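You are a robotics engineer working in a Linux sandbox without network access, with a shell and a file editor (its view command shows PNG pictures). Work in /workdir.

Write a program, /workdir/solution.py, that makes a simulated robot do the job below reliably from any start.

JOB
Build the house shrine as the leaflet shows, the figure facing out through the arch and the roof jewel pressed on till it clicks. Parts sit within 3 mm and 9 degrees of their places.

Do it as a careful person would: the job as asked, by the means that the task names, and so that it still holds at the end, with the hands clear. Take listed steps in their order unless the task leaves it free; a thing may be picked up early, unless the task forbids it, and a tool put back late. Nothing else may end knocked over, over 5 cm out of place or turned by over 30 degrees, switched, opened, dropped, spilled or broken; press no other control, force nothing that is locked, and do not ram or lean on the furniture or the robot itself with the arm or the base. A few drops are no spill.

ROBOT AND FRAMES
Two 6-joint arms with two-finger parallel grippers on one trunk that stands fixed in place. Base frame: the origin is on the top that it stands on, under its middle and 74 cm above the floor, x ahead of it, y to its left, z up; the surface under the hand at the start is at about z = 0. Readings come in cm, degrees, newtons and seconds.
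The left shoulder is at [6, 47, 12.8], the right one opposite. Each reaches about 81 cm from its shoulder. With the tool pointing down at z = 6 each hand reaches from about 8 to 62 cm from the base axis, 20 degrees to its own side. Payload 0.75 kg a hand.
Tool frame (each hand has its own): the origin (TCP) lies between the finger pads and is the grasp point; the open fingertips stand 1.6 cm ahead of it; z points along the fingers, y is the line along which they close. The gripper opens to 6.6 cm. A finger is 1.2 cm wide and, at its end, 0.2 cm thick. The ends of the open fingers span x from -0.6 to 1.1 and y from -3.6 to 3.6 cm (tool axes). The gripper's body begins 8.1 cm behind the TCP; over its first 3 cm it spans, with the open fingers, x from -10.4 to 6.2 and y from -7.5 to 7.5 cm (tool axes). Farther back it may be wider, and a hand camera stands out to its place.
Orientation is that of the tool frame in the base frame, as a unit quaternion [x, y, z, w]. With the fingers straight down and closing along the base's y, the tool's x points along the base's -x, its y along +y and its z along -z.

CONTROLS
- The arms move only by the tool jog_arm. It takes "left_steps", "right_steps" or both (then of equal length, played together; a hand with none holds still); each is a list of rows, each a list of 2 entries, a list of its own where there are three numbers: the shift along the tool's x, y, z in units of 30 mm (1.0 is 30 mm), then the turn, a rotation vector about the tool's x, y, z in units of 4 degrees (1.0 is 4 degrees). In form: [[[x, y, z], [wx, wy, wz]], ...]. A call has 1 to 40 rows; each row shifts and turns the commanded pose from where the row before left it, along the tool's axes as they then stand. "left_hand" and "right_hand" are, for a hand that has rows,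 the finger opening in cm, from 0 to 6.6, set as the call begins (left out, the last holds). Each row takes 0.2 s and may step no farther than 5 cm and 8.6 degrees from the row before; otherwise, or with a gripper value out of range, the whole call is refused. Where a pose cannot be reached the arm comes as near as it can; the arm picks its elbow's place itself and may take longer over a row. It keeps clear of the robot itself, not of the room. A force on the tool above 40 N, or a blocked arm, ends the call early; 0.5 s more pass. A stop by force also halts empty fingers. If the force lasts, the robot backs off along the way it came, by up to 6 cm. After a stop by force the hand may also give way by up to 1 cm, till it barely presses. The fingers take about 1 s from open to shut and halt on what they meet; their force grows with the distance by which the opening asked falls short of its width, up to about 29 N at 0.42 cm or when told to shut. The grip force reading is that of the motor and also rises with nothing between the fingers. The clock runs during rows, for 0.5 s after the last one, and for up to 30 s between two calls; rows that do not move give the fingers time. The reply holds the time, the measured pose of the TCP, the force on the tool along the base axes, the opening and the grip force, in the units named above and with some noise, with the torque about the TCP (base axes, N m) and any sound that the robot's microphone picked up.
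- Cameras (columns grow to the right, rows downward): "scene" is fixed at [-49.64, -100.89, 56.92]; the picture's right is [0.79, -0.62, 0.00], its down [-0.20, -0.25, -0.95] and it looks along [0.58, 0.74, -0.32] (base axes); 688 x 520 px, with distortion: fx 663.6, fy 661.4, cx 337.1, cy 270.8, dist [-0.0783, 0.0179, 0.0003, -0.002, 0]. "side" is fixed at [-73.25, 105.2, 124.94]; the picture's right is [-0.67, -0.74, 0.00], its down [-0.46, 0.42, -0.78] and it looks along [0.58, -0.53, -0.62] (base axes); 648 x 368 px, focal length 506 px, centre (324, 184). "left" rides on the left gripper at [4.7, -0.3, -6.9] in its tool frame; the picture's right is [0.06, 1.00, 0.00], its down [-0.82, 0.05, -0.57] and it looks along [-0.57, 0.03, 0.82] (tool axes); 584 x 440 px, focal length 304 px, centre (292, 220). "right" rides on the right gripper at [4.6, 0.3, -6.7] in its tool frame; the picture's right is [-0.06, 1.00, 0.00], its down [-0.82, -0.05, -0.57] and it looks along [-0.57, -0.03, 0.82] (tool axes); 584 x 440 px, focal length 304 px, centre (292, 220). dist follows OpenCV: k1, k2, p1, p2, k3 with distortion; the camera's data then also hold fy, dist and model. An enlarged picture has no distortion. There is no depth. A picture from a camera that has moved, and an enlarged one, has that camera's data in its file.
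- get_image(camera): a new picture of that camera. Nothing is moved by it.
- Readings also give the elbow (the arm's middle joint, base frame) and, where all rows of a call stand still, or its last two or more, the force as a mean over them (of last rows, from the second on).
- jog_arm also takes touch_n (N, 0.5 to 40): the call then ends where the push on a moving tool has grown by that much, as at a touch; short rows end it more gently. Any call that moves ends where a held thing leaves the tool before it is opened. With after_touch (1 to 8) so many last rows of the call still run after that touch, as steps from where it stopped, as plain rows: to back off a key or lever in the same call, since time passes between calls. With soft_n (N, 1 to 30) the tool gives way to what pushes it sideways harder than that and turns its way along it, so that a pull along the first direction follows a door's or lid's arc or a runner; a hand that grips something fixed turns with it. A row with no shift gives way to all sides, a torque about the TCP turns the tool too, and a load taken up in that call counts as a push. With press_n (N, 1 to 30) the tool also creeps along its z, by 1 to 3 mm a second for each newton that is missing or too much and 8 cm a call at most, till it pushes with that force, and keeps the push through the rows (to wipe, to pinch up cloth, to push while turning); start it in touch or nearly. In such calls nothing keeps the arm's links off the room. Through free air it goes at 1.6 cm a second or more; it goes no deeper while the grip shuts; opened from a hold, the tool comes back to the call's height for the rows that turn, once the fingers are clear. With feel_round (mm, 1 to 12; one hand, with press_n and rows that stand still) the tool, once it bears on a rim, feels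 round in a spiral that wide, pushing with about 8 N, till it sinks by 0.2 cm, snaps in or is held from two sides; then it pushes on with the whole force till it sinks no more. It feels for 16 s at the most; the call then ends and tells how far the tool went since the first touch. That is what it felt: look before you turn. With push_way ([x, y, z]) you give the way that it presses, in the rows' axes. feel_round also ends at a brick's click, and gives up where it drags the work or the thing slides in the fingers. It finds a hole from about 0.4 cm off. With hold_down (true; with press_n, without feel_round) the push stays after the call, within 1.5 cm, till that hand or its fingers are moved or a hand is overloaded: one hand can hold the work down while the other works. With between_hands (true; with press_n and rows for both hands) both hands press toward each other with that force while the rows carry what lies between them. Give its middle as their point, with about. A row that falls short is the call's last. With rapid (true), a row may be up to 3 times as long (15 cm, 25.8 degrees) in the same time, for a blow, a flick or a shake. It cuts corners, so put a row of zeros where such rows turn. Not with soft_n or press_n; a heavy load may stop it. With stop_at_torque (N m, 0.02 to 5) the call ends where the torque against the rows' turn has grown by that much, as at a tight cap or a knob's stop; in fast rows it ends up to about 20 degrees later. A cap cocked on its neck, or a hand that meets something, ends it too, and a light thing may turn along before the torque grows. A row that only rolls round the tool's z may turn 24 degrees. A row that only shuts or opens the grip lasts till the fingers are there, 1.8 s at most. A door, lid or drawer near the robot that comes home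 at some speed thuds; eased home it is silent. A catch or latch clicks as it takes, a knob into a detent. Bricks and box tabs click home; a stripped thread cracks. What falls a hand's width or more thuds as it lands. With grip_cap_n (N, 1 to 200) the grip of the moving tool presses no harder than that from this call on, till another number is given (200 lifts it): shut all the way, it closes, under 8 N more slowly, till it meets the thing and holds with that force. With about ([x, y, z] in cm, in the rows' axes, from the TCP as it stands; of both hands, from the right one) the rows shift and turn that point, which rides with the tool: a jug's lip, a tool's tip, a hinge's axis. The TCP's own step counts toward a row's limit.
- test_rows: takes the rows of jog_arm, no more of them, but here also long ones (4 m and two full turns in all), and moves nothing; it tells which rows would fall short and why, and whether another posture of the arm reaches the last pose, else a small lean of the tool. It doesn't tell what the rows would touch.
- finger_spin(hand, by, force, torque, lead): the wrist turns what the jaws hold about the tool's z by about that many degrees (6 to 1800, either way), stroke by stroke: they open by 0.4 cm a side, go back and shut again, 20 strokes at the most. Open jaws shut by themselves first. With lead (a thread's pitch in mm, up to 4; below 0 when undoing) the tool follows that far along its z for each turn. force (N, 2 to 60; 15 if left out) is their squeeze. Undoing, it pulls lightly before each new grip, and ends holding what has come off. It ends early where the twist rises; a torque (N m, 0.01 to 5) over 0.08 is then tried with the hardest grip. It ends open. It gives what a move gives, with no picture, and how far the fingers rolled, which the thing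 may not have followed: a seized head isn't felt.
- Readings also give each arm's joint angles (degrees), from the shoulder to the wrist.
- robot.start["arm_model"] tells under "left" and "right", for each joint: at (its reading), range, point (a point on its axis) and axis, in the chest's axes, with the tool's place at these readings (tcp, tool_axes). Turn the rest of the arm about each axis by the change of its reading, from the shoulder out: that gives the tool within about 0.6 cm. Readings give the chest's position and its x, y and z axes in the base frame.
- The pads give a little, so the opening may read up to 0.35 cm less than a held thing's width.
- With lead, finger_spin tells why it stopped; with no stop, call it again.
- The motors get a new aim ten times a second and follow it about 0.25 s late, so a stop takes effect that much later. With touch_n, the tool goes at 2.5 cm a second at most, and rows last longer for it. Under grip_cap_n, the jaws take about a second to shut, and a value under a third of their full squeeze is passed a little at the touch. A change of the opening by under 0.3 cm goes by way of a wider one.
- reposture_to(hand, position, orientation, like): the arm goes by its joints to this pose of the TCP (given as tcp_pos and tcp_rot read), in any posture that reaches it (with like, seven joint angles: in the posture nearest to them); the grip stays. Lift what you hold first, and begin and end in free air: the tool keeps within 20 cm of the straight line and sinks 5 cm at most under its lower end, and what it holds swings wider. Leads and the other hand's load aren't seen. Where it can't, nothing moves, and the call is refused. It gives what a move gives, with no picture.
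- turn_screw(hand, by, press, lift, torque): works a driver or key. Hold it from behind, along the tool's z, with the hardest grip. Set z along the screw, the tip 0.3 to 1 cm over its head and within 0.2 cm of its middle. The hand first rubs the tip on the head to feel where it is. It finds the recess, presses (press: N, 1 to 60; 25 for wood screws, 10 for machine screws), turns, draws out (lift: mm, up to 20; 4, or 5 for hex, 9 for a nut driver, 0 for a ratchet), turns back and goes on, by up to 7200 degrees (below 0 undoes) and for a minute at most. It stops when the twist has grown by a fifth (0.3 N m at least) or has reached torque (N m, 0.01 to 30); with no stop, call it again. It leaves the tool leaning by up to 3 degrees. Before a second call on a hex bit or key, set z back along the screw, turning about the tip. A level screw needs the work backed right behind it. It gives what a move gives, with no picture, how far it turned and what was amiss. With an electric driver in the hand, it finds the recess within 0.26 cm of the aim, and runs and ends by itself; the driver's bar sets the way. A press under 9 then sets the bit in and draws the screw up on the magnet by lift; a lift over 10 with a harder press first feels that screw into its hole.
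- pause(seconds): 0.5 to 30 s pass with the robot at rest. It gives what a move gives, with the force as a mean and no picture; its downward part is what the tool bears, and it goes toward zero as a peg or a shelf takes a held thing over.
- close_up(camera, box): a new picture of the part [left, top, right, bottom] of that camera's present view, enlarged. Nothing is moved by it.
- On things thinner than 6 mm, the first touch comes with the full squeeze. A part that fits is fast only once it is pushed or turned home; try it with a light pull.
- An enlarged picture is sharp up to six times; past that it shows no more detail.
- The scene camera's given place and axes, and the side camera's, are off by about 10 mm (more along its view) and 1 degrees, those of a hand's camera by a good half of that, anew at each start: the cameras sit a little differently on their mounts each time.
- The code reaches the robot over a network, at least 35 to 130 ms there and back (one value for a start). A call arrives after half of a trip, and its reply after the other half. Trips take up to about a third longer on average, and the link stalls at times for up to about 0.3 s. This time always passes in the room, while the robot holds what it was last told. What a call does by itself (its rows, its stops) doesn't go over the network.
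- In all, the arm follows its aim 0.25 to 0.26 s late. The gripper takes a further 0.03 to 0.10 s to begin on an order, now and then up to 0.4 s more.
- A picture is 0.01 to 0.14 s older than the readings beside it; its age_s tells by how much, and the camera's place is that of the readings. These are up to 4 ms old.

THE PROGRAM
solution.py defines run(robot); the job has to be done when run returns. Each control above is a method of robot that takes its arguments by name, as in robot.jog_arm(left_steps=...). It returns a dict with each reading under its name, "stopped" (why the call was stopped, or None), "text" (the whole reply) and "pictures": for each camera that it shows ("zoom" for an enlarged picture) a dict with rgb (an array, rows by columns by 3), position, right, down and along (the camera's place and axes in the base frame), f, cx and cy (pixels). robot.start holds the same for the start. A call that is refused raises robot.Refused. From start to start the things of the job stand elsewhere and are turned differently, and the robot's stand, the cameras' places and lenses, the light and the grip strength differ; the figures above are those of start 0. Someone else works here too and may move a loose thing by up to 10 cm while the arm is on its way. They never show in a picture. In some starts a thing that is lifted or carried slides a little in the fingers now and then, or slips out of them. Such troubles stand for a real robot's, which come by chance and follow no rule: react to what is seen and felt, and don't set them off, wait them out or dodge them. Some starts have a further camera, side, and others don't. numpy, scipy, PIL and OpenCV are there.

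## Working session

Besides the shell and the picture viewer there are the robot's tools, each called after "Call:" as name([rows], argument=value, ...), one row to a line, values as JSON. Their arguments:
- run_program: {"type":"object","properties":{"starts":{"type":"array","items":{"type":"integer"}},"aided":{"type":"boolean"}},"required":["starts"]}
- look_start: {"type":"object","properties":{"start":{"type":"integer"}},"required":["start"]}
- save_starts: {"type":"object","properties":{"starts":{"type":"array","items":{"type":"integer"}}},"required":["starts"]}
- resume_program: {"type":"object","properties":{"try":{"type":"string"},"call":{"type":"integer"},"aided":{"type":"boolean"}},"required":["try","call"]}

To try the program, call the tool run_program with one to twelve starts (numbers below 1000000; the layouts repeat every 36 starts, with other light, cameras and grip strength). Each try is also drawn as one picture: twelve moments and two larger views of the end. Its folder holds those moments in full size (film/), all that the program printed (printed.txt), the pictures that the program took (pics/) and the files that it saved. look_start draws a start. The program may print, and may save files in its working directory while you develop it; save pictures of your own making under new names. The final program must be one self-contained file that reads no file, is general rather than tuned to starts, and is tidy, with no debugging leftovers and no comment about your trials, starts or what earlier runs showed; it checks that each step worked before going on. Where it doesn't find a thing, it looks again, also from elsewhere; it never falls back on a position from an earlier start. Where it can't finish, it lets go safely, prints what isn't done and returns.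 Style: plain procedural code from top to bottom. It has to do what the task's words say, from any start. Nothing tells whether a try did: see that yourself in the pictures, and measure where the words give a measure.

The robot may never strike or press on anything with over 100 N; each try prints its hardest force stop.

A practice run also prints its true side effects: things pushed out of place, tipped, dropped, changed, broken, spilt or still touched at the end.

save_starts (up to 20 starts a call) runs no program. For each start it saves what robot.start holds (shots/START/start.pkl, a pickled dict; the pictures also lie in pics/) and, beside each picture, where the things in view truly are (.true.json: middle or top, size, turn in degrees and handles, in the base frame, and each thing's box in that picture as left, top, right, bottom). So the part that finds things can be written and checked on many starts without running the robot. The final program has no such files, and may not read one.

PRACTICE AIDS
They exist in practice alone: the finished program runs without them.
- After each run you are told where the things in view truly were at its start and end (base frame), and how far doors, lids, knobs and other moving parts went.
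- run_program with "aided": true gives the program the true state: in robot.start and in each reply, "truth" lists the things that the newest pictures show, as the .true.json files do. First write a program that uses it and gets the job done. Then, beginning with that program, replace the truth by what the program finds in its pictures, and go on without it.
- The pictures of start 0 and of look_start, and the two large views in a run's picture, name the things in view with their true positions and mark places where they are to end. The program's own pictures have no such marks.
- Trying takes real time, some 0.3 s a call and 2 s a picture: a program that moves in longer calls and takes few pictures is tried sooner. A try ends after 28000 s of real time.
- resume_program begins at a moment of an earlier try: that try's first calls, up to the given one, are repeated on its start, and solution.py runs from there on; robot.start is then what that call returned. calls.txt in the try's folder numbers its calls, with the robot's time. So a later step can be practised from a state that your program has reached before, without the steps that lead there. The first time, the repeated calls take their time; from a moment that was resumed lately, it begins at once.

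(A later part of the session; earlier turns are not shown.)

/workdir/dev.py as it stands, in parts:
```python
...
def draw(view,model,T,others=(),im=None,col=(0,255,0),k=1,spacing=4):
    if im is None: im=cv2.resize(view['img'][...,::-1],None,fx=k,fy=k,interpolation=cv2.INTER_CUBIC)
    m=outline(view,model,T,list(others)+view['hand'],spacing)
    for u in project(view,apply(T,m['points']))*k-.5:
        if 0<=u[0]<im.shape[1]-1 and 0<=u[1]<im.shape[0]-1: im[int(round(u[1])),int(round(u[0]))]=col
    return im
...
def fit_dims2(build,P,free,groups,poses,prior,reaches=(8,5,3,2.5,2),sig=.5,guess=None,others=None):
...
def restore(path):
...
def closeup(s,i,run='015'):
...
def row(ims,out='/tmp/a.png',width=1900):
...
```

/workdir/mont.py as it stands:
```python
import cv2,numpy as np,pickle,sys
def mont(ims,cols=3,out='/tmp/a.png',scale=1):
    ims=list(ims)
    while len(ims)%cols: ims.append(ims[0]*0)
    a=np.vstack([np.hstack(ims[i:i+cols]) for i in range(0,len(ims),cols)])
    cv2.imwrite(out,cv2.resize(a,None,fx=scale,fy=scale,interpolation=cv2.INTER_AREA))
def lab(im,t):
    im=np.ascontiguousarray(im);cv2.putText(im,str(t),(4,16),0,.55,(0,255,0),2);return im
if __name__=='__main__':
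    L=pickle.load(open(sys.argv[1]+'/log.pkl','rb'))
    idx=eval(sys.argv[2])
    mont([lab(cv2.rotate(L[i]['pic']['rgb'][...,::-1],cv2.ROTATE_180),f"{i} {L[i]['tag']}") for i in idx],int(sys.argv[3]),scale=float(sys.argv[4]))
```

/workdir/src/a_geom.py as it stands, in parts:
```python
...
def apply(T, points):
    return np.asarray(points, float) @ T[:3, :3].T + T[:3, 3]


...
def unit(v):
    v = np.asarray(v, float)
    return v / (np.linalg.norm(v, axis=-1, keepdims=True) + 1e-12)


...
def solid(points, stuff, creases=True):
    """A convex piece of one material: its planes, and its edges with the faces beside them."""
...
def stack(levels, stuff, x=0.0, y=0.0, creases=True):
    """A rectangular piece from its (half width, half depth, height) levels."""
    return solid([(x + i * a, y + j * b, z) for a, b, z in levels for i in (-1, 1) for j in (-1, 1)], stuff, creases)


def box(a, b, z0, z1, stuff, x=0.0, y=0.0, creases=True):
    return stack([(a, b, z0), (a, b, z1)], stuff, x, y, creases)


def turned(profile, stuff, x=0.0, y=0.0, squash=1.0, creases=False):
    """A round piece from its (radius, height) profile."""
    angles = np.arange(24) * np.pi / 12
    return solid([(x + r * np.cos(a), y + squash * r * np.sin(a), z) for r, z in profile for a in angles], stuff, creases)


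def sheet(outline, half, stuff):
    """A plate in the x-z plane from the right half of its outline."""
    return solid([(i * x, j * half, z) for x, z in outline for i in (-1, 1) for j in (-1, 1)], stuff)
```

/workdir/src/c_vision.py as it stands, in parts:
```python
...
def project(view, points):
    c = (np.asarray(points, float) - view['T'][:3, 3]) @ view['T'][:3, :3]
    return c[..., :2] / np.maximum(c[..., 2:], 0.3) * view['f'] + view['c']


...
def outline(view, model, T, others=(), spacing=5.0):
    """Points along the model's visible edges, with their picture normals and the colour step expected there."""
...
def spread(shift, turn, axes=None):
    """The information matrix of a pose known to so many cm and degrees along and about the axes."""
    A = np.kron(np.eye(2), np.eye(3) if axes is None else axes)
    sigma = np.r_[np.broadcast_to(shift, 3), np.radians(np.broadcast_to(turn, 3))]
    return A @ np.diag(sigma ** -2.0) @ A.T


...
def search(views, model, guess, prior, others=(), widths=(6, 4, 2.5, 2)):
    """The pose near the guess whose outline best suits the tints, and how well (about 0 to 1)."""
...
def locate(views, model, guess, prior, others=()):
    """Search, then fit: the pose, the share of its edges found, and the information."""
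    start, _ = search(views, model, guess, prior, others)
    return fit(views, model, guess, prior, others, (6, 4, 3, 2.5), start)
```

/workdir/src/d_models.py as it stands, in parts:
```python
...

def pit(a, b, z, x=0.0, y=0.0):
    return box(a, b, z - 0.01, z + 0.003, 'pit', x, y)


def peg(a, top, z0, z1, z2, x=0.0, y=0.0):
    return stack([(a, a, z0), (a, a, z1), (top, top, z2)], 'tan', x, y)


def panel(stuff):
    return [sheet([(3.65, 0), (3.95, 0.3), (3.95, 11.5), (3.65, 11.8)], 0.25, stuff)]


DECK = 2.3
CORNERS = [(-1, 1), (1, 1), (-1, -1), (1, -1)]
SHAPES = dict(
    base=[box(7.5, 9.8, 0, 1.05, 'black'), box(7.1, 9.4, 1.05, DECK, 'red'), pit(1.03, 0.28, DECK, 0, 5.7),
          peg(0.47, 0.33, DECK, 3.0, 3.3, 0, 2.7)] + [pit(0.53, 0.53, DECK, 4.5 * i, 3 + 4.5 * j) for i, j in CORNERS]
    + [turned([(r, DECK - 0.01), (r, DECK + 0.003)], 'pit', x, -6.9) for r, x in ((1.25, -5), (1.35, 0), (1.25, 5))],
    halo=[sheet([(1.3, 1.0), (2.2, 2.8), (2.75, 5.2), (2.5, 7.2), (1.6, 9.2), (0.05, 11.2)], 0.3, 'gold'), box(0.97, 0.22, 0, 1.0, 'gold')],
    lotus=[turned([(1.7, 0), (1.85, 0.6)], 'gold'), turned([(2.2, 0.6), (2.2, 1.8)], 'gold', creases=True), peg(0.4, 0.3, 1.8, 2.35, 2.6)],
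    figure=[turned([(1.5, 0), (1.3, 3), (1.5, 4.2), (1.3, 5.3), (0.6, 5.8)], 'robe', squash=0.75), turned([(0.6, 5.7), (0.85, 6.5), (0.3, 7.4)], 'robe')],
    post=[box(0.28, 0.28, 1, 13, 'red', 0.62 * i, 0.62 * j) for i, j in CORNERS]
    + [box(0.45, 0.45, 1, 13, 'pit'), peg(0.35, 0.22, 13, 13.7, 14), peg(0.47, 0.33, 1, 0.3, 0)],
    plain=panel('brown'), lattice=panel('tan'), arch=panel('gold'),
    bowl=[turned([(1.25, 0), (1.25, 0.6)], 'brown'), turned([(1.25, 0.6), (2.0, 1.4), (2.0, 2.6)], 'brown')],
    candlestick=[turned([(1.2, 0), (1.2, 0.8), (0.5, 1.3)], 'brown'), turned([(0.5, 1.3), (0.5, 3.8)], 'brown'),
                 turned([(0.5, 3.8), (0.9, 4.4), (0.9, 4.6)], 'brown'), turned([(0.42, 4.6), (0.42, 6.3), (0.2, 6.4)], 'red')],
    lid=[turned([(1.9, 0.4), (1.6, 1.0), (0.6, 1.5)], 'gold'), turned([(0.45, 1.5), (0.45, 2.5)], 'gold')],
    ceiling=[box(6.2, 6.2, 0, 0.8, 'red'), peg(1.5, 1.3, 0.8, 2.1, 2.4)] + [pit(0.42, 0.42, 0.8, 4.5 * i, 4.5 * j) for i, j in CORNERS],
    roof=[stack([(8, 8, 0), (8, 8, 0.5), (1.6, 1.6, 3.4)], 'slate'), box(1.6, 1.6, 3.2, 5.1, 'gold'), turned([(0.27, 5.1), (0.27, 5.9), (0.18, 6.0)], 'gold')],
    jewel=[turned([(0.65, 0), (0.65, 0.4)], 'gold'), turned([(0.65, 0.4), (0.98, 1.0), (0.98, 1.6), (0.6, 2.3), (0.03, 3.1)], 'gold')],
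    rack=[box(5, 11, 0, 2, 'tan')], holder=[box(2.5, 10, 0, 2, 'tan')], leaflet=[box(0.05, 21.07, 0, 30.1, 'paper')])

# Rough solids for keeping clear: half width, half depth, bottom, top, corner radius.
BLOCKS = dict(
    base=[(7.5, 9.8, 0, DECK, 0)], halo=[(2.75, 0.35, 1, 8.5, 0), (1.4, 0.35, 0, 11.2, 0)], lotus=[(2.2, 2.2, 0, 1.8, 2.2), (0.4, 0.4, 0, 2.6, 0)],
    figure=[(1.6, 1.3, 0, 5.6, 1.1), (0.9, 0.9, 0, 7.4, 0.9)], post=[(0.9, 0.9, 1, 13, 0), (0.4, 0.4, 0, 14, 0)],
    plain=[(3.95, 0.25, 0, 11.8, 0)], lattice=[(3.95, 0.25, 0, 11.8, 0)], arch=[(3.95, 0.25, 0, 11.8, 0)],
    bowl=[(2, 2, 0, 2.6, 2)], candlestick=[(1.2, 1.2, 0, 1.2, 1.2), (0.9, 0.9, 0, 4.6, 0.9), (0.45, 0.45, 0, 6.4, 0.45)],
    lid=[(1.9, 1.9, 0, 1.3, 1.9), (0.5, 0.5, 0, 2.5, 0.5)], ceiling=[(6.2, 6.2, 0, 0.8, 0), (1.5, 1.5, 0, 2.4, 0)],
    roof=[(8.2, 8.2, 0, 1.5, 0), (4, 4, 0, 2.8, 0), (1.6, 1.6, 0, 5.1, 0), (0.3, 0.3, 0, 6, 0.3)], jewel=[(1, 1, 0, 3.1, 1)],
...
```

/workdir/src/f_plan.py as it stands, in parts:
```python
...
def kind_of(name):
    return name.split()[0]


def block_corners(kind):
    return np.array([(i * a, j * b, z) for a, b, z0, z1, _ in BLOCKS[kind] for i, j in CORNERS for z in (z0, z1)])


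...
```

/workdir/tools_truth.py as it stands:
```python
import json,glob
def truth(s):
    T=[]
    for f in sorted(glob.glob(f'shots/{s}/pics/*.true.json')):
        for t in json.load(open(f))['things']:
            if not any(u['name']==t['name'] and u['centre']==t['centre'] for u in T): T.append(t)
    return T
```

View /tmp/a.png

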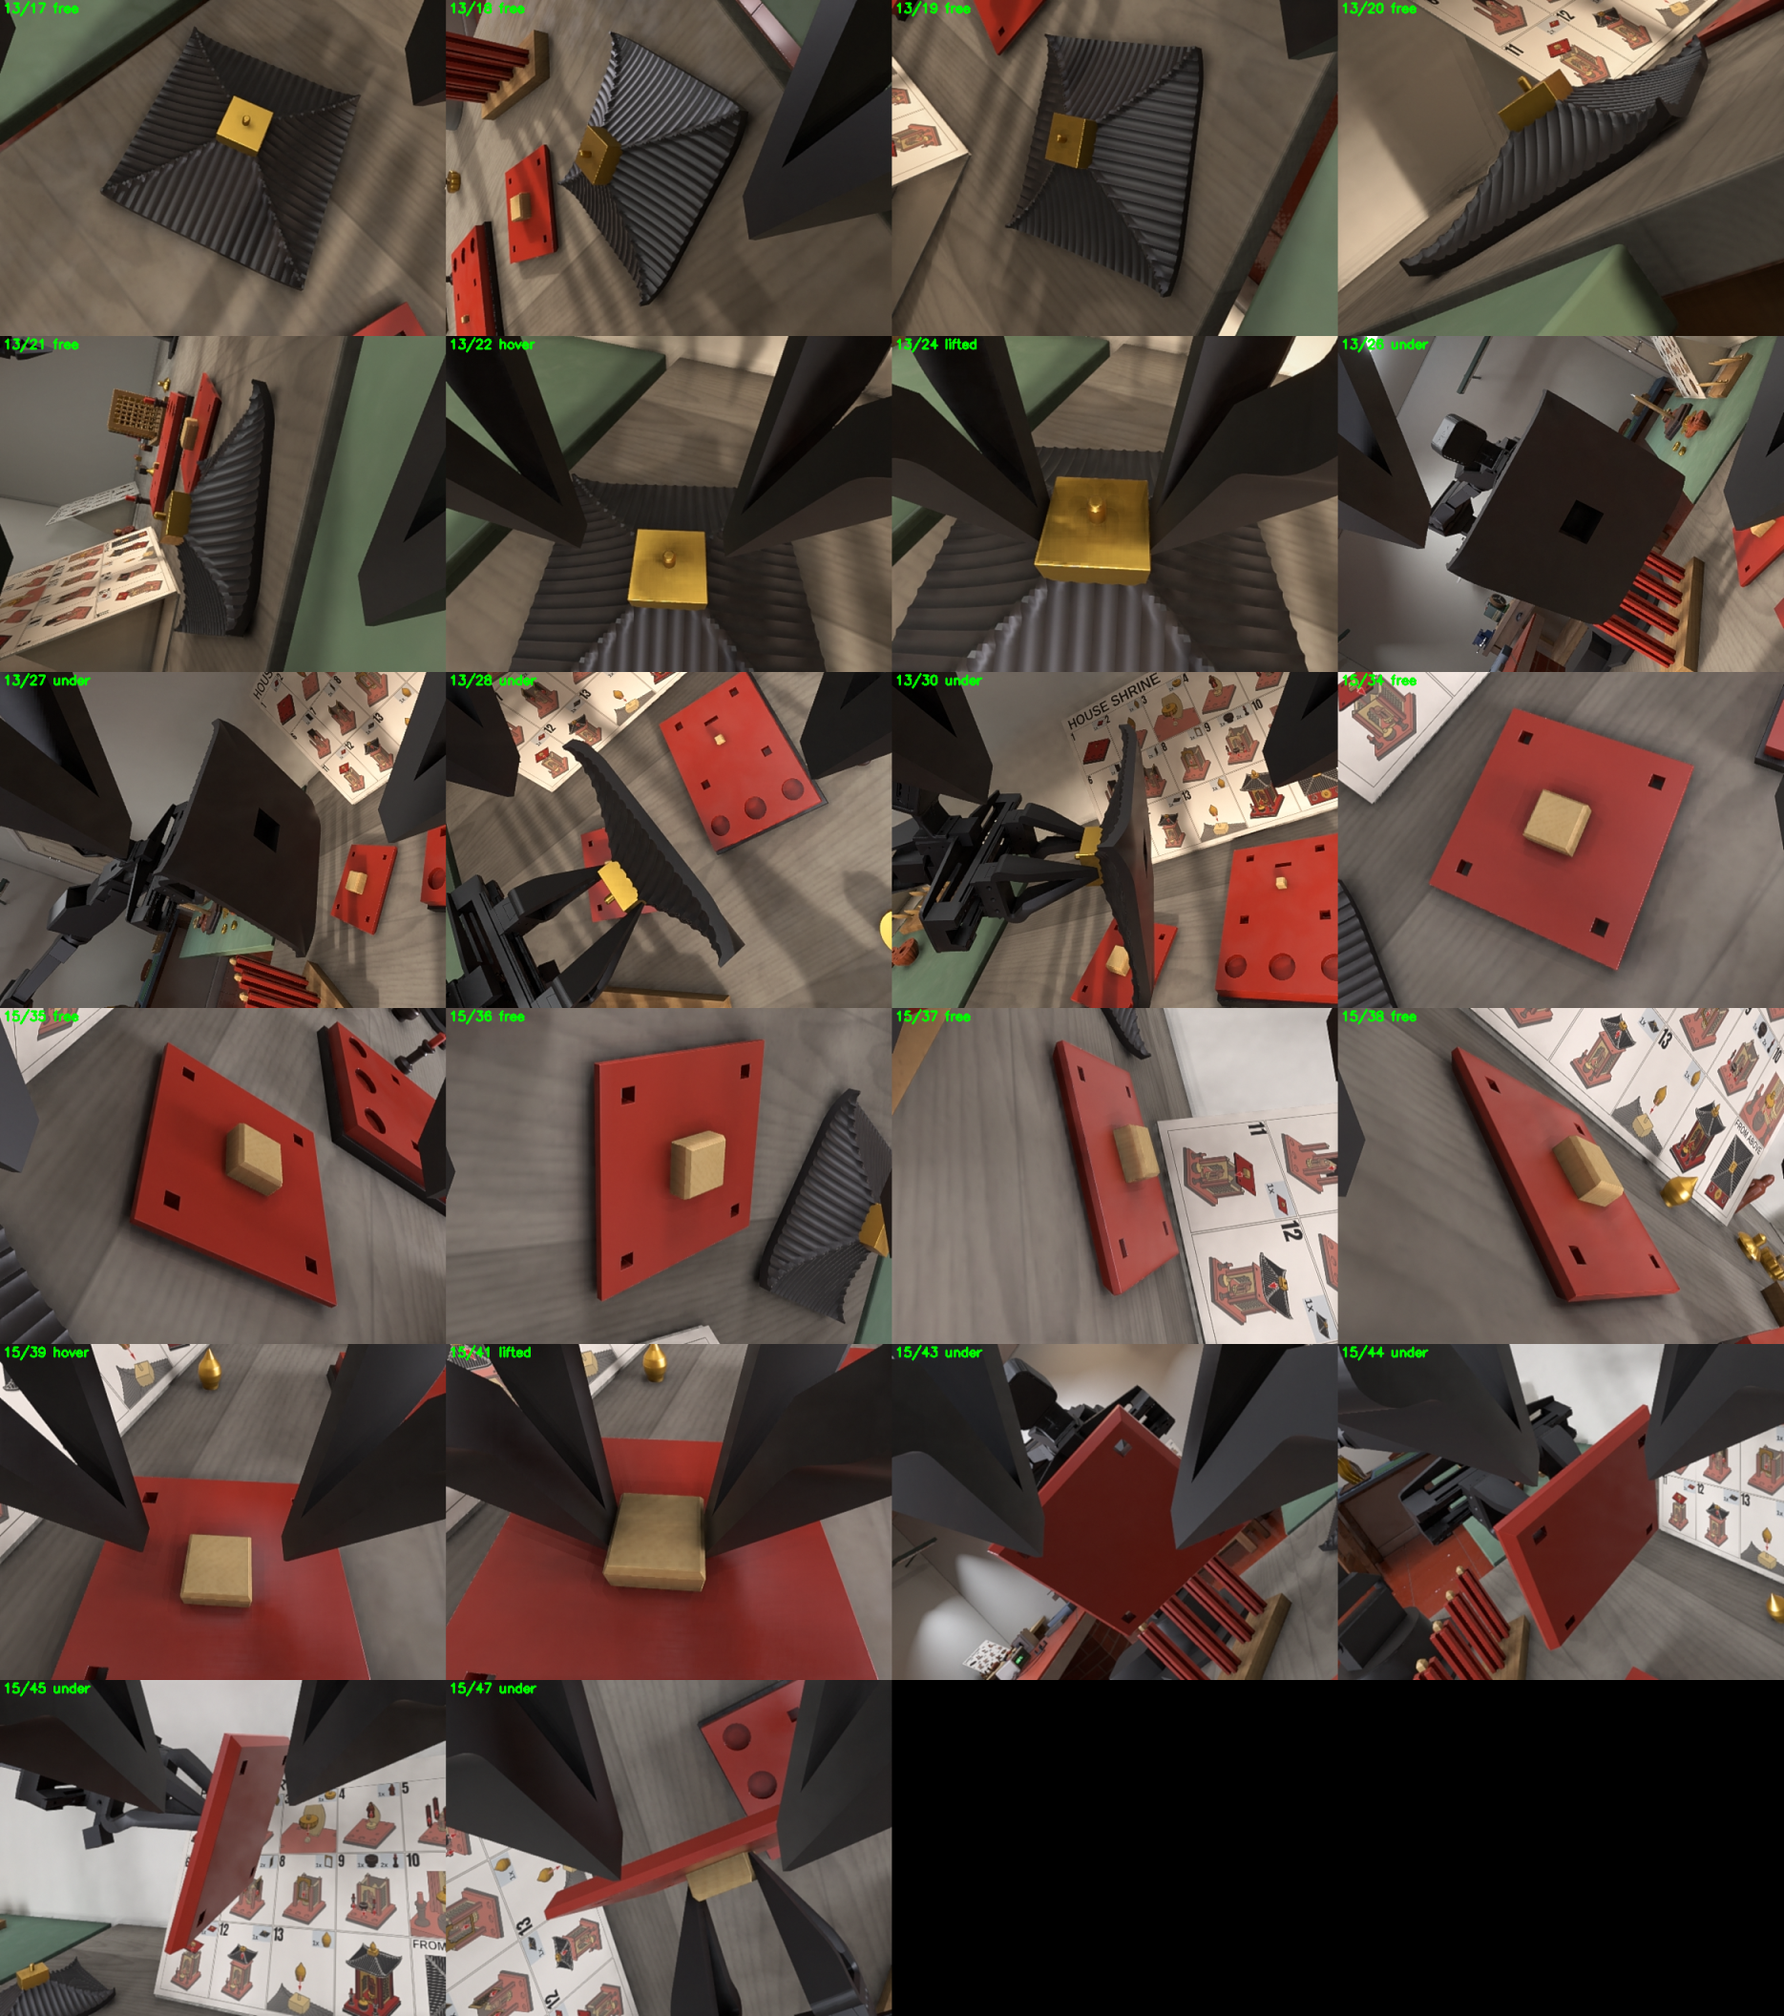

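```bash
cd /workdir; cat > t.py <<'EOF'
from dev import *
def grp(s,idx):
    vs=[closeup(s,i) for i in idx]
    return [v for v,P in vs],[P for v,P in vs]
def ceil(P,v=None):
    return [stack([(P['a0'],P['a0'],0),(P['a'],P['a'],P['zc']),(P['a'],P['a'],P['t'])],'red'),peg(P['k'],P['kt'],P['t'],P['kz'],2.4)]+[pit(P['h'],P['h'],P['t'],4.5*i,4.5*j) for i,j in CORNERS]+[box(P['h'],P['h'],-.003,.01,'pit',4.5*i,4.5*j) for i,j in CORNERS]
vs,Ps=grp(15,[34,35,36,37,38,39,43,44,45,47])
P=dict(a0=5.95,a=6.2,zc=.25,t=.8,k=1.5,kt=1.25,kz=2.15,h=.42)
Ps=[search([v],ceil(P),T,spread(.3,1.))[0] for v,T in zip(vs,Ps)]
P,Ps=fit_dims2(ceil,P,['a0','a','zc','t','k','kt','kz','h'],[[v] for v in vs],Ps,spread(.3,1.),sig=.2)
row([draw(v,ceil(P),T) for v,T in list(zip(vs,Ps))[1:10:3]],width=1780)
EOF
python t.py
```

```text
a0=5.616(0.040) a=6.202(0.007) zc=0.489(0.021) t=0.889(0.018) k=1.488(0.007) kt=1.243(0.030) kz=2.079(0.037) h=0.404(0.005) [0.99, 0.99, 0.92, 0.67, 0.59, 0.99, 0.92, 0.95, 0.85, 0.58]
```

View /tmp/a.png

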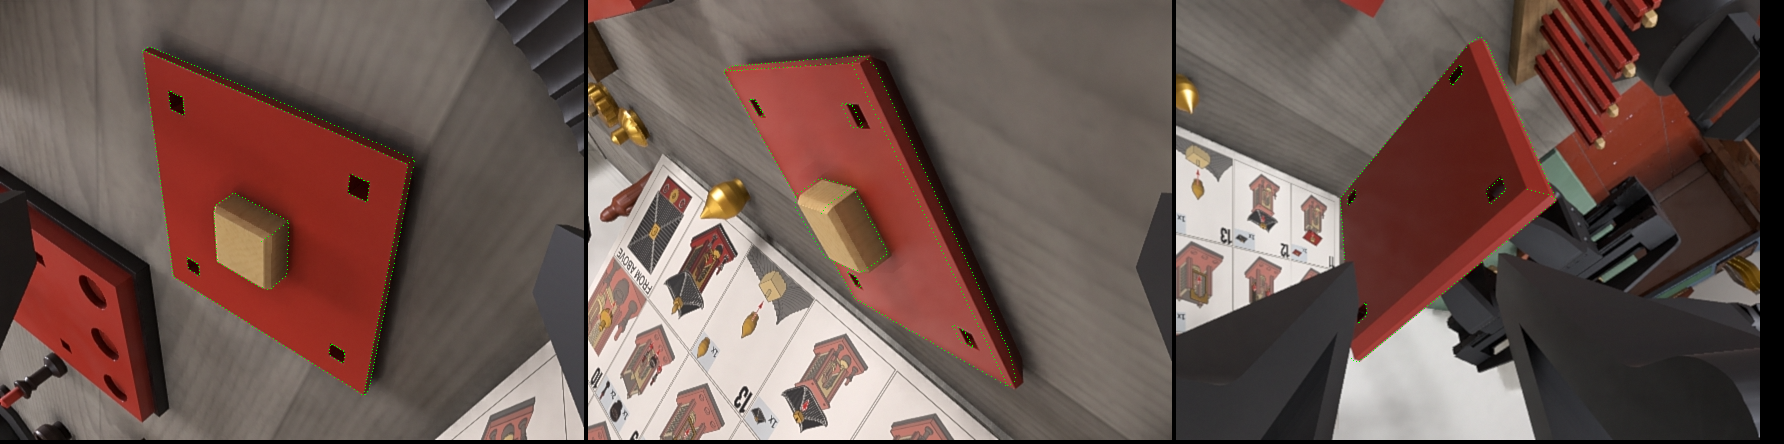

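```bash
cd /workdir; cat > t.py <<'EOF'
from dev import *
ims=[]
for s,i,b in ((15,47,(110,180,330,330)),(15,45,(190,50,380,200)),(15,45,(170,260,330,380)),(15,37,(190,260,400,400)),(15,44,(190,190,380,420))):
    v,P=closeup(s,i);im=cv2.rotate(v['img'][...,::-1],cv2.ROTATE_180)[b[1]:b[3],b[0]:b[2]]
    im=np.uint8(255*(im/255.)**.7)
    ims.append(cv2.resize(im,None,fx=2.7,fy=2.7,interpolation=cv2.INTER_CUBIC))
row(ims,width=1600)
EOF
python t.py
```

```text
(no output)
```

View /tmp/a.png

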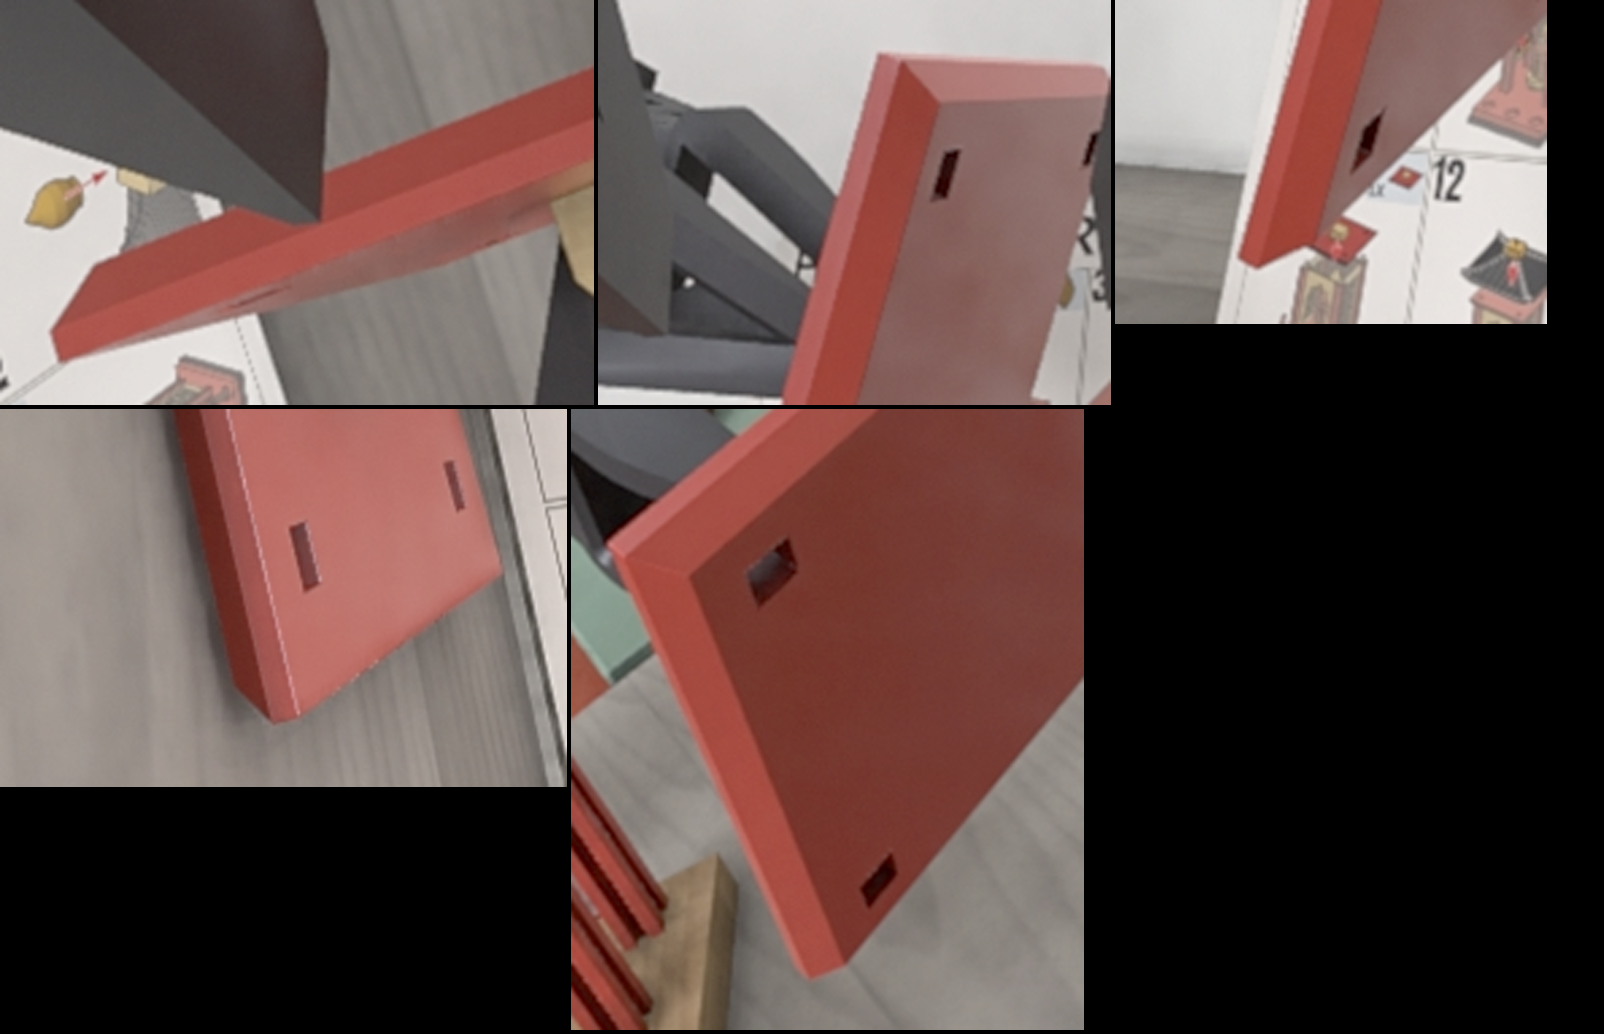

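```bash
cd /workdir; cat > t.py <<'EOF'
from dev import *
def grp(s,idx):
    vs=[closeup(s,i) for i in idx]
    return [v for v,P in vs],[P for v,P in vs]
def ceil(P,v=None):
    return [stack([(P['a0'],P['a0'],0),(P['a'],P['a'],P['zc']),(P['a'],P['a'],P['t'])],'red'),peg(P['k'],P['kt'],P['t'],P['kz'],P['top'])]+[pit(P['h'],P['h'],P['t'],4.5*i,4.5*j) for i,j in CORNERS]+[box(P['h'],P['h'],-.003,.01,'pit',4.5*i,4.5*j) for i,j in CORNERS]
vs,Ps=grp(15,[34,35,36,37,38,39,43,44,45,47])
P=dict(a0=5.6,a=6.2,zc=.7,t=1.1,k=1.5,kt=1.25,kz=2.15,h=.4,top=2.4)
Ps=[search([v],ceil(P),T,spread(.3,1.))[0] for v,T in zip(vs,Ps)]
P,Ps2=fit_dims2(ceil,P,['a0','a','zc','t','k','kt','kz','h','top'],[[v] for v in vs],Ps,spread(.3,1.),sig=.2)
print([T[2,3].round(2) for T in Ps2[:6]])
def roof(P,v=None):
    ps=[stack([(P['a'],P['a'],0),(P['a'],P['a'],P['e']),(P['m'],P['m'],P['mz'])],'slate',creases=False),stack([(P['m'],P['m'],P['mz']),(P['b'],P['b'],P['z0'])],'slate',creases=False),
        box(P['b'],P['b'],P['z0'],P['z1'],'gold'),turned([(P['r'],P['z1']),(P['r'],P['top']-.12),(P['r']-.1,P['top'])],'gold')]
    return ps
vs,Ps=grp(13,[17,18,19,20,21,22,24,26,27,28,30])
P=dict(a=8.1,e=.6,m=4.5,mz=1.8,b=1.6,z0=4,z1=5.3,r=.27,top=6)
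Ps=[search([v],roof(P),T,spread(.3,1.))[0] for v,T in zip(vs,Ps)]
P,Ps=fit_dims2(roof,P,['a','e','b','z0','z1','r','top'],[[v] for v in vs],Ps,spread(.3,1.),sig=.3)
row([draw(v,roof(P),T) for v,T in [list(zip(vs,Ps))[i] for i in (0,1,4,6,8,9)]],width=1780)
EOF
python t.py
```

```text
a0=5.641(0.027) a=6.200(0.007) zc=0.587(0.014) t=0.986(0.009) k=1.488(0.007) kt=1.390(0.013) kz=2.163(0.056) h=0.403(0.005) top=2.369(0.017) [0.97, 0.97, 0.91, 0.97, 0.55, 0.83, 0.96, 0.97, 0.94, 0.94]
[np.float64(-0.16), np.float64(-0.17), np.float64(-0.15), np.float64(-0.28), np.float64(-0.33), np.float64(-0.15)]
a=8.102(0.027) e=0.720(0.041) b=1.662(0.008) z0=3.782(0.034) z1=5.121(0.027) r=0.259(0.012) top=5.948(0.055) [0.8, 0.77, 0.77, 0.73, 0.61, 0.96, 0.87, 0.82, 0.72, 0.6, 0.6]
```

View /tmp/a.png

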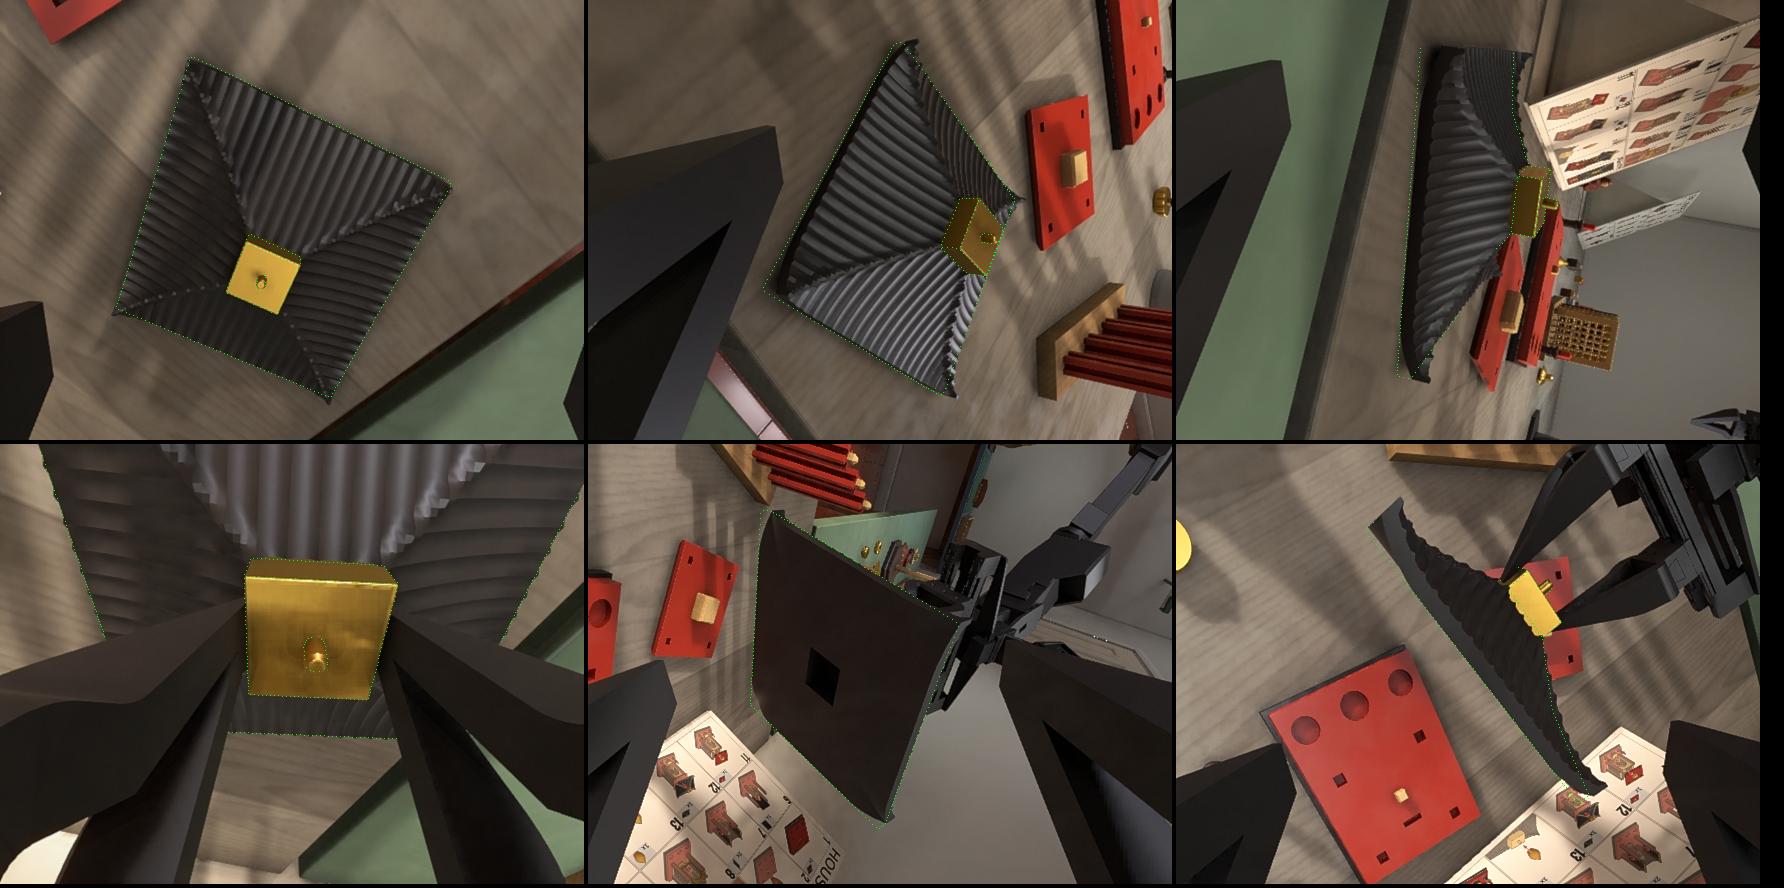

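```bash
cd /workdir; cat > t.py <<'EOF'
from dev import *
L=restore('runs/014_start13')
vs=L['views']
from tools_truth import truth
for t in truth(13): print(t['name'],t['centre'],t['size'],t['yaw'])
ims=[]
for s,i in ((13,68),(13,69),(13,71),(15,69),(15,71),(13,51),(13,52),(13,54)):
    v,P=closeup(s,i);ims.append(lab(cv2.rotate(v['img'][...,::-1],cv2.ROTATE_180).copy(),f'{s}/{i}'))
mont(ims,4,scale=.8)
EOF
python t.py
```

```text
shrine base [39.7, -1.1, 1.7] [15.0, 19.6, 3.3] -98.0
lotus seat [15.1, -5.0, 1.3] [4.4, 4.4, 2.6] -154.0
robed figure [58.6, -21.3, 3.7] [3.2, 2.6, 7.4] -144.0
leaf halo [34.6, -41.9, 6.6] [5.5, 0.7, 11.2] 4.0
lattice panel [33.4, -24.2, 6.5] [7.9, 0.5, 11.8] 4.0
arch panel [33.7, -28.5, 6.5] [7.9, 0.5, 11.8] 4.0
lattice panel [34.0, -32.9, 6.5] [7.9, 0.5, 11.8] 4.0
plain panel [34.3, -37.3, 6.5] [7.9, 0.5, 11.8] 4.0
grooved post [22.1, 32.7, 8.0] [1.8, 1.8, 14.0] -115.0
grooved post [20.0, 28.2, 8.0] [1.8, 1.8, 14.0] -115.0
grooved post [17.9, 23.7, 8.0] [1.8, 1.8, 14.0] -115.0
grooved post [15.7, 19.2, 8.0] [1.8, 1.8, 14.0] -115.0
ceiling board [37.0, 21.7, 1.2] [12.4, 12.4, 2.4] -109.0
shrine roof [44.3, 42.1, 3.0] [16.4, 16.4, 6.0] 22.0
candlestick [50.3, -15.6, 3.2] [2.4, 2.4, 6.4] 150.0
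candlestick [31.3, -13.3, 3.2] [2.4, 2.4, 6.4] 36.0
```

View /tmp/a.png

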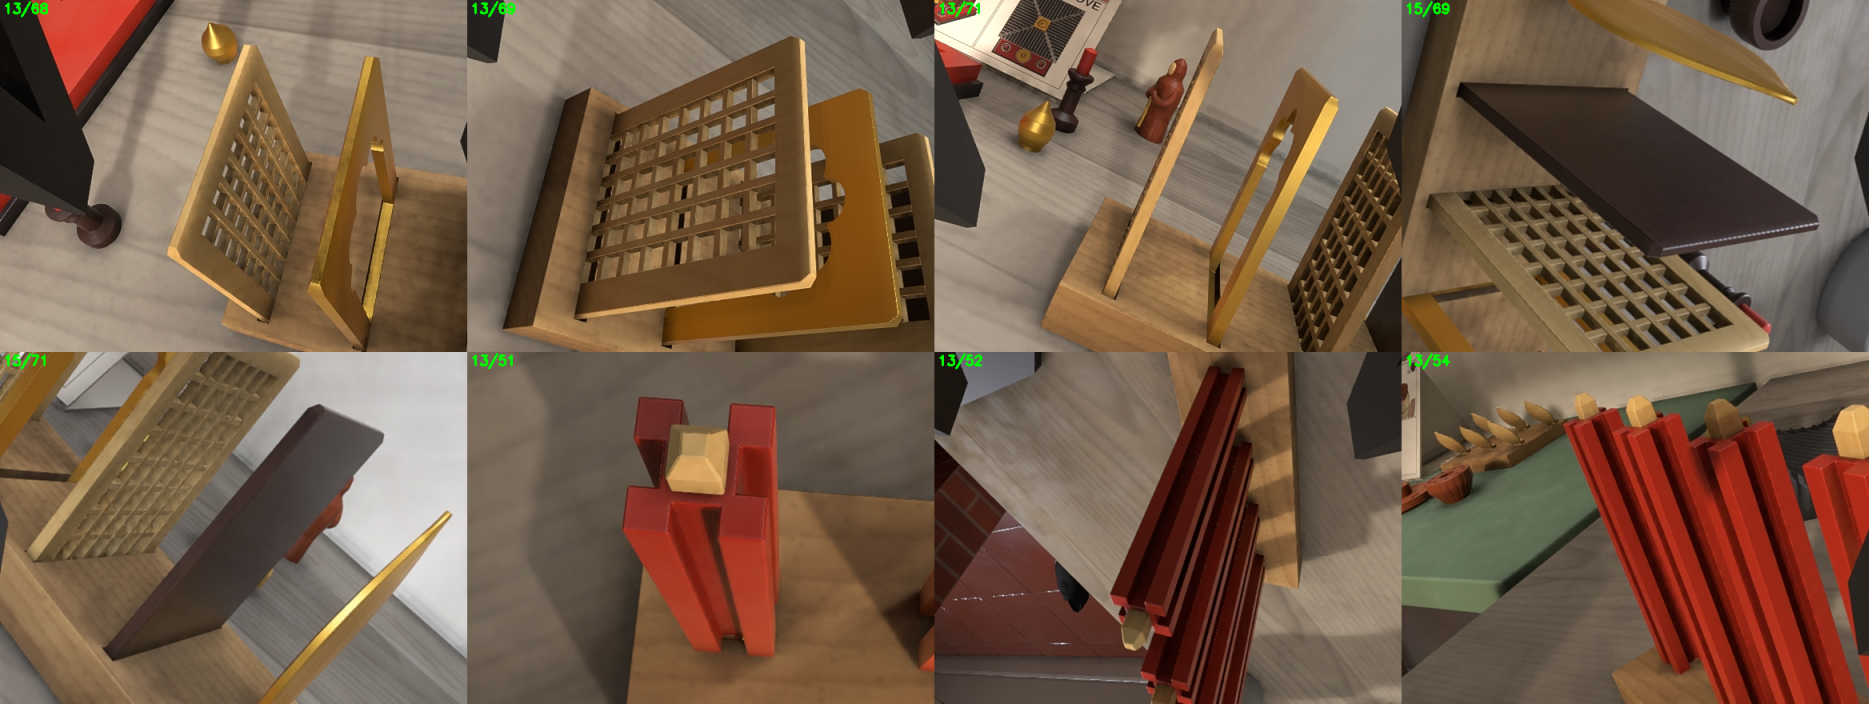

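```bash
cd /workdir; python - <<'EOF'
s=open('src/d_models.py').read()
head=s[:s.index('def pit(')]
new='''def pit(a, b, z, x=0.0, y=0.0):
    return box(a, b, z - 0.004, z + 0.004, 'pit', x, y)


def peg(a, top, z0, z1, z2, x=0.0, y=0.0):
    return stack([(a, a, z0), (a, a, z1), (top, top, z2)], 'tan', x, y)


def limb(a, b, radius, stuff):
    """A rod with round ends."""
    ball = unit([(i, j, k) for i in (-1, 0, 1) for j in (-1, 0, 1) for k in (-1, 0, 1) if i or j or k]) * radius
    return solid(np.r_[ball + a, ball + b], stuff, False)


def eave(i, j):
    """An upturned corner of the roof."""
    points = [(8.2, 8.2, 0.6), (8.2, 8.2, 1.45), (5, 5, 0), (5, 5, 1.65), (8.13, 5, 0), (5, 8.13, 0), (8.13, 5, 0.75), (5, 8.13, 0.75)]
    return solid(np.array(points) * (i, j, 1), 'slate', False)


DECK = 2.4
CORNERS = [(-1, 1), (1, 1), (-1, -1), (1, -1)]
PANEL = [(3.7, 0), (3.95, 0.25), (3.95, 11.55), (3.7, 11.8)]
SHAPES = dict(
    base=[box(7.5, 9.8, 0, 1.15, 'black'), box(7.1, 9.4, 1.15, DECK, 'red'), pit(1.03, 0.28, DECK, 0, 5.7), peg(0.47, 0.33, DECK, 3.1, 3.3, 0, 2.7)]
    + [pit(0.53, 0.53, DECK, 4.5 * i, 3 + 4.5 * j) for i, j in CORNERS]
    + [turned([(r, DECK - 0.004), (r, DECK + 0.004)], 'pit', x, -6.9) for r, x in ((1.25, -5), (1.35, 0), (1.25, 5))],
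    halo=[sheet([(1.3, 1.27), (2.0, 2.7), (2.55, 4), (2.75, 5.9), (2.6, 7.3), (2.3, 8.1), (1.3, 9.6), (0.02, 11.2)], 0.25, 'gold', False),
          box(1.27, 0.35, 1, 1.27, 'gold'), stack([(0.88, 0.13, 0), (0.98, 0.23, 0.1), (0.98, 0.23, 1)], 'gold')],
    lotus=[turned([(1.8, 0), (1.8, 0.35)], 'gold'), turned([(1.8, 0.35), (2.17, 0.85), (2.17, 1.8)], 'gold', creases=True), peg(0.4, 0.28, 1.8, 2.4, 2.6)],
    figure=[turned([(1.58, 0), (1.42, 2)], 'robe', squash=0.8), turned([(1.42, 2), (1.5, 3.9), (1.42, 5.1), (0.86, 5.7)], 'robe', squash=0.8),
            turned([(0.8, 5.6), (0.87, 6.4), (0.65, 7.1), (0.2, 7.43)], 'robe'), box(0.18, 0.1, 0.6, 3.3, 'gold', 0, -1.25, False),
            turned([(0.15, 5.7), (0.42, 6.0), (0.45, 6.5), (0.15, 6.9)], 'tan', 0, -0.6, 0.75)]
    + [limb(a, (1.35 * s, -0.9, 3.4), 0.38, 'robe') for s in (-1, 1) for a in ((1.2 * s, -0.3, 4.7), (0, -1.4, 3.9))],
    post=[box(0.2875, 0.2875, 1, 13, 'red', 0.6125 * i, 0.6125 * j) for i, j in CORNERS]
    + [box(0.5, 0.5, 1, 13, 'red'), peg(0.35, 0.15, 13, 13.55, 14), peg(0.48, 0.36, 1, 0.25, 0)],
    plain=[sheet(PANEL, 0.25, 'brown')], lattice=[sheet(PANEL, 0.25, 'tan')],
    arch=[solid([(s * x, y, z) for x, z in PANEL + [(2.75, 0), (2.75, 11.8)] for y in (-0.25, 0.25)], 'gold') for s in (-1, 1)]
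    + [box(2.75, 0.25, 0, 0.85, 'gold'), box(2.75, 0.25, 10.3, 11.8, 'gold')],
    bowl=[turned([(1.2, 0), (1.28, 0.1), (1.28, 0.65)], 'brown'), turned([(1.28, 0.65), (1.9, 1.25), (2.0, 1.7), (1.9, 2.9)], 'brown', creases=True)],
    candlestick=[turned([(1.18, 0), (1.18, 0.9), (0.58, 1.25)], 'brown'), turned([(0.58, 1.25), (0.58, 3.55)], 'brown'),
                 turned([(0.58, 3.0), (0.77, 3.3), (0.58, 3.55)], 'brown'), turned([(0.58, 3.55), (1.0, 4.1), (1.0, 4.35)], 'brown'),
                 turned([(0.5, 4.35), (0.5, 6.2), (0.35, 6.35)], 'red')],
    lid=[turned([(1.3, 0), (1.4, 0.1), (1.4, 0.65)], 'gold'), turned([(1.9, 0.65), (1.9, 0.95), (1.4, 1.45), (0.6, 1.75)], 'gold'),
         turned([(0.6, 1.75), (0.63, 2.65), (0.3, 2.95)], 'gold')],
    ceiling=[stack([(5.6, 5.6, 0), (6.2, 6.2, 0.6), (6.2, 6.2, 1)], 'red'), peg(1.5, 1.3, 1, 2.15, 2.4)]
    + [pit(0.4, 0.4, z, 4.5 * i, 4.5 * j) for i, j in CORNERS for z in (0, 1)],
    roof=[stack([(a, b, 0), (a, b, 0.72), (min(a, 4.7), min(b, 4.7), 1.8)], 'slate', creases=False) for a, b in ((8.13, 5), (5, 8.13))]
    + [stack([(4.7, 4.7, 1.8), (1.68, 1.68, 3.8)], 'slate', creases=False), box(1.68, 1.68, 3.8, 5.12, 'gold'),
       turned([(0.26, 5.12), (0.26, 5.85), (0.16, 6.0)], 'gold')] + [eave(i, j) for i, j in CORNERS],
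    jewel=[turned([(0.8, 0), (0.8, 0.3)], 'gold'), turned([(0.8, 0.3), (1.02, 0.75), (1.13, 1.4), (1.0, 2.0), (0.5, 2.65), (0.07, 3.3)], 'gold')],
    rack=[box(5, 11, 0, 2, 'tan')], holder=[box(10, 2.5, 0, 2, 'tan')], leaflet=[box(0.05, 21.07, 0, 30.1, 'paper')])

# Rough solids for keeping clear: half width, half depth, bottom, top, corner radius.
BLOCKS = dict(
    base=[(7.5, 9.8, 0, DECK, 0)], halo=[(2.75, 0.35, 1, 8.5, 0), (1.4, 0.35, 0, 11.2, 0)], lotus=[(2.2, 2.2, 0, 1.8, 2.2), (0.4, 0.4, 0, 2.6, 0)],
    figure=[(1.7, 1.5, 0, 5.6, 1.2), (0.9, 0.9, 0, 7.4, 0.9)], post=[(0.9, 0.9, 1, 13, 0), (0.4, 0.4, 0, 14, 0)],
    plain=[(3.95, 0.25, 0, 11.8, 0)], lattice=[(3.95, 0.25, 0, 11.8, 0)], arch=[(3.95, 0.25, 0, 11.8, 0)],
    bowl=[(2, 2, 0, 2.9, 2)], candlestick=[(1.2, 1.2, 0, 1.2, 1.2), (1, 1, 0, 4.4, 1), (0.5, 0.5, 0, 6.4, 0.5)],
    lid=[(1.9, 1.9, 0, 1.4, 1.9), (0.65, 0.65, 0, 3, 0.65)], ceiling=[(6.2, 6.2, 0, 1, 0), (1.5, 1.5, 0, 2.4, 0)],
    roof=[(8.2, 8.2, 0, 1.5, 0), (4, 4, 0, 3, 0), (1.7, 1.7, 0, 5.1, 0), (0.3, 0.3, 0, 6, 0.3)], jewel=[(1.15, 1.15, 0, 3.3, 1.15)],
    rack=[(5, 11, 0, 2, 0)], holder=[(10, 2.5, 0, 2, 0)], leaflet=[(0.3, 21.2, 0, 30.2, 0)])
'''
open('src/d_models.py','w').write(head+new)
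s=open('src/a_geom.py').read()
s=s.replace('''def sheet(outline, half, stuff):
    """A plate in the x-z plane from the right half of its outline."""
    return solid([(i * x, j * half, z) for x, z in outline for i in (-1, 1) for j in (-1, 1)], stuff)''','''def sheet(outline, half, stuff, creases=True):
    """A plate in the x-z plane from the right half of its outline."""
    return solid([(i * x, j * half, z) for x, z in outline for i in (-1, 1) for j in (-1, 1)], stuff, creases)''')
open('src/a_geom.py','w').write(s)
EOF
cat > t.py <<'EOF'
from dev import *
import sys
def test(s,name,k):
    L=restore(f'runs/015_start{s}');ims=[];out=[]
    for i,v in enumerate(L['close']):
        if v['name'].startswith(name) and v['tag'] in ('free','under','lifted'):
            v,P=closeup(s,i);M=SHAPES[kind_of(v['name'])]
            T,sh,H=locate([v],M,P,spread(.25,(1.5,1.5,4)))
            out.append(f"{i}:{sh:.2f}")
            uv=project(v,apply(T,block_corners(kind_of(v['name']))));lo=np.clip(uv.min(0)-10,0,(500,380)).astype(int);hi=np.clip(uv.max(0)+10,lo+50,(584,440)).astype(int)
            f=300/max(hi-lo)
            vv=dict(v,img=cv2.resize(v['img'][lo[1]:hi[1],lo[0]:hi[0]],None,fx=f,fy=f,interpolation=cv2.INTER_AREA),f=v['f']*f,c=(v['c']-lo)*f)
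            ims.append(cv2.rotate(draw(vv,M,T,spacing=3),cv2.ROTATE_180))
    print(s,name,' '.join(out));return [ims[j] for j in k if j<len(ims)]
ims=[]
for s,n in ((3,'jewel'),(3,'lid'),(3,'bowl'),(13,'lotus'),(13,'candle'),(35,'figure')): ims+=test(s,n,(0,1,3,4,5,8))
row(ims,width=1850)
EOF
python t.py
```

```text
3 jewel 0:1.00 1:0.88 2:0.82 3:0.77 4:0.72 7:0.97 9:0.83 10:0.50 11:0.86 13:0.67
3 lid 17:0.93 18:0.67 19:0.68 20:0.67 21:0.47 24:0.91 26:0.70 27:0.70 28:0.22 30:0.48
3 bowl 34:0.76 35:0.60 36:0.67 37:0.61 38:0.61 41:0.76 43:0.59 44:0.63 45:0.58 47:0.62
13 lotus 0:0.47 1:0.54 2:0.42 3:0.52 4:0.46 7:0.55 9:0.68 10:0.76 11:0.77 13:0.72
13 candle 34:0.86 35:0.81 36:0.81 37:0.80 38:0.80 41:0.84 43:0.73 44:0.55 45:0.80 47:0.84
35 figure 0:0.43 1:0.54 2:0.59 3:0.55 4:0.48 7:0.42 9:0.51 10:0.55 11:0.54 13:0.72
```

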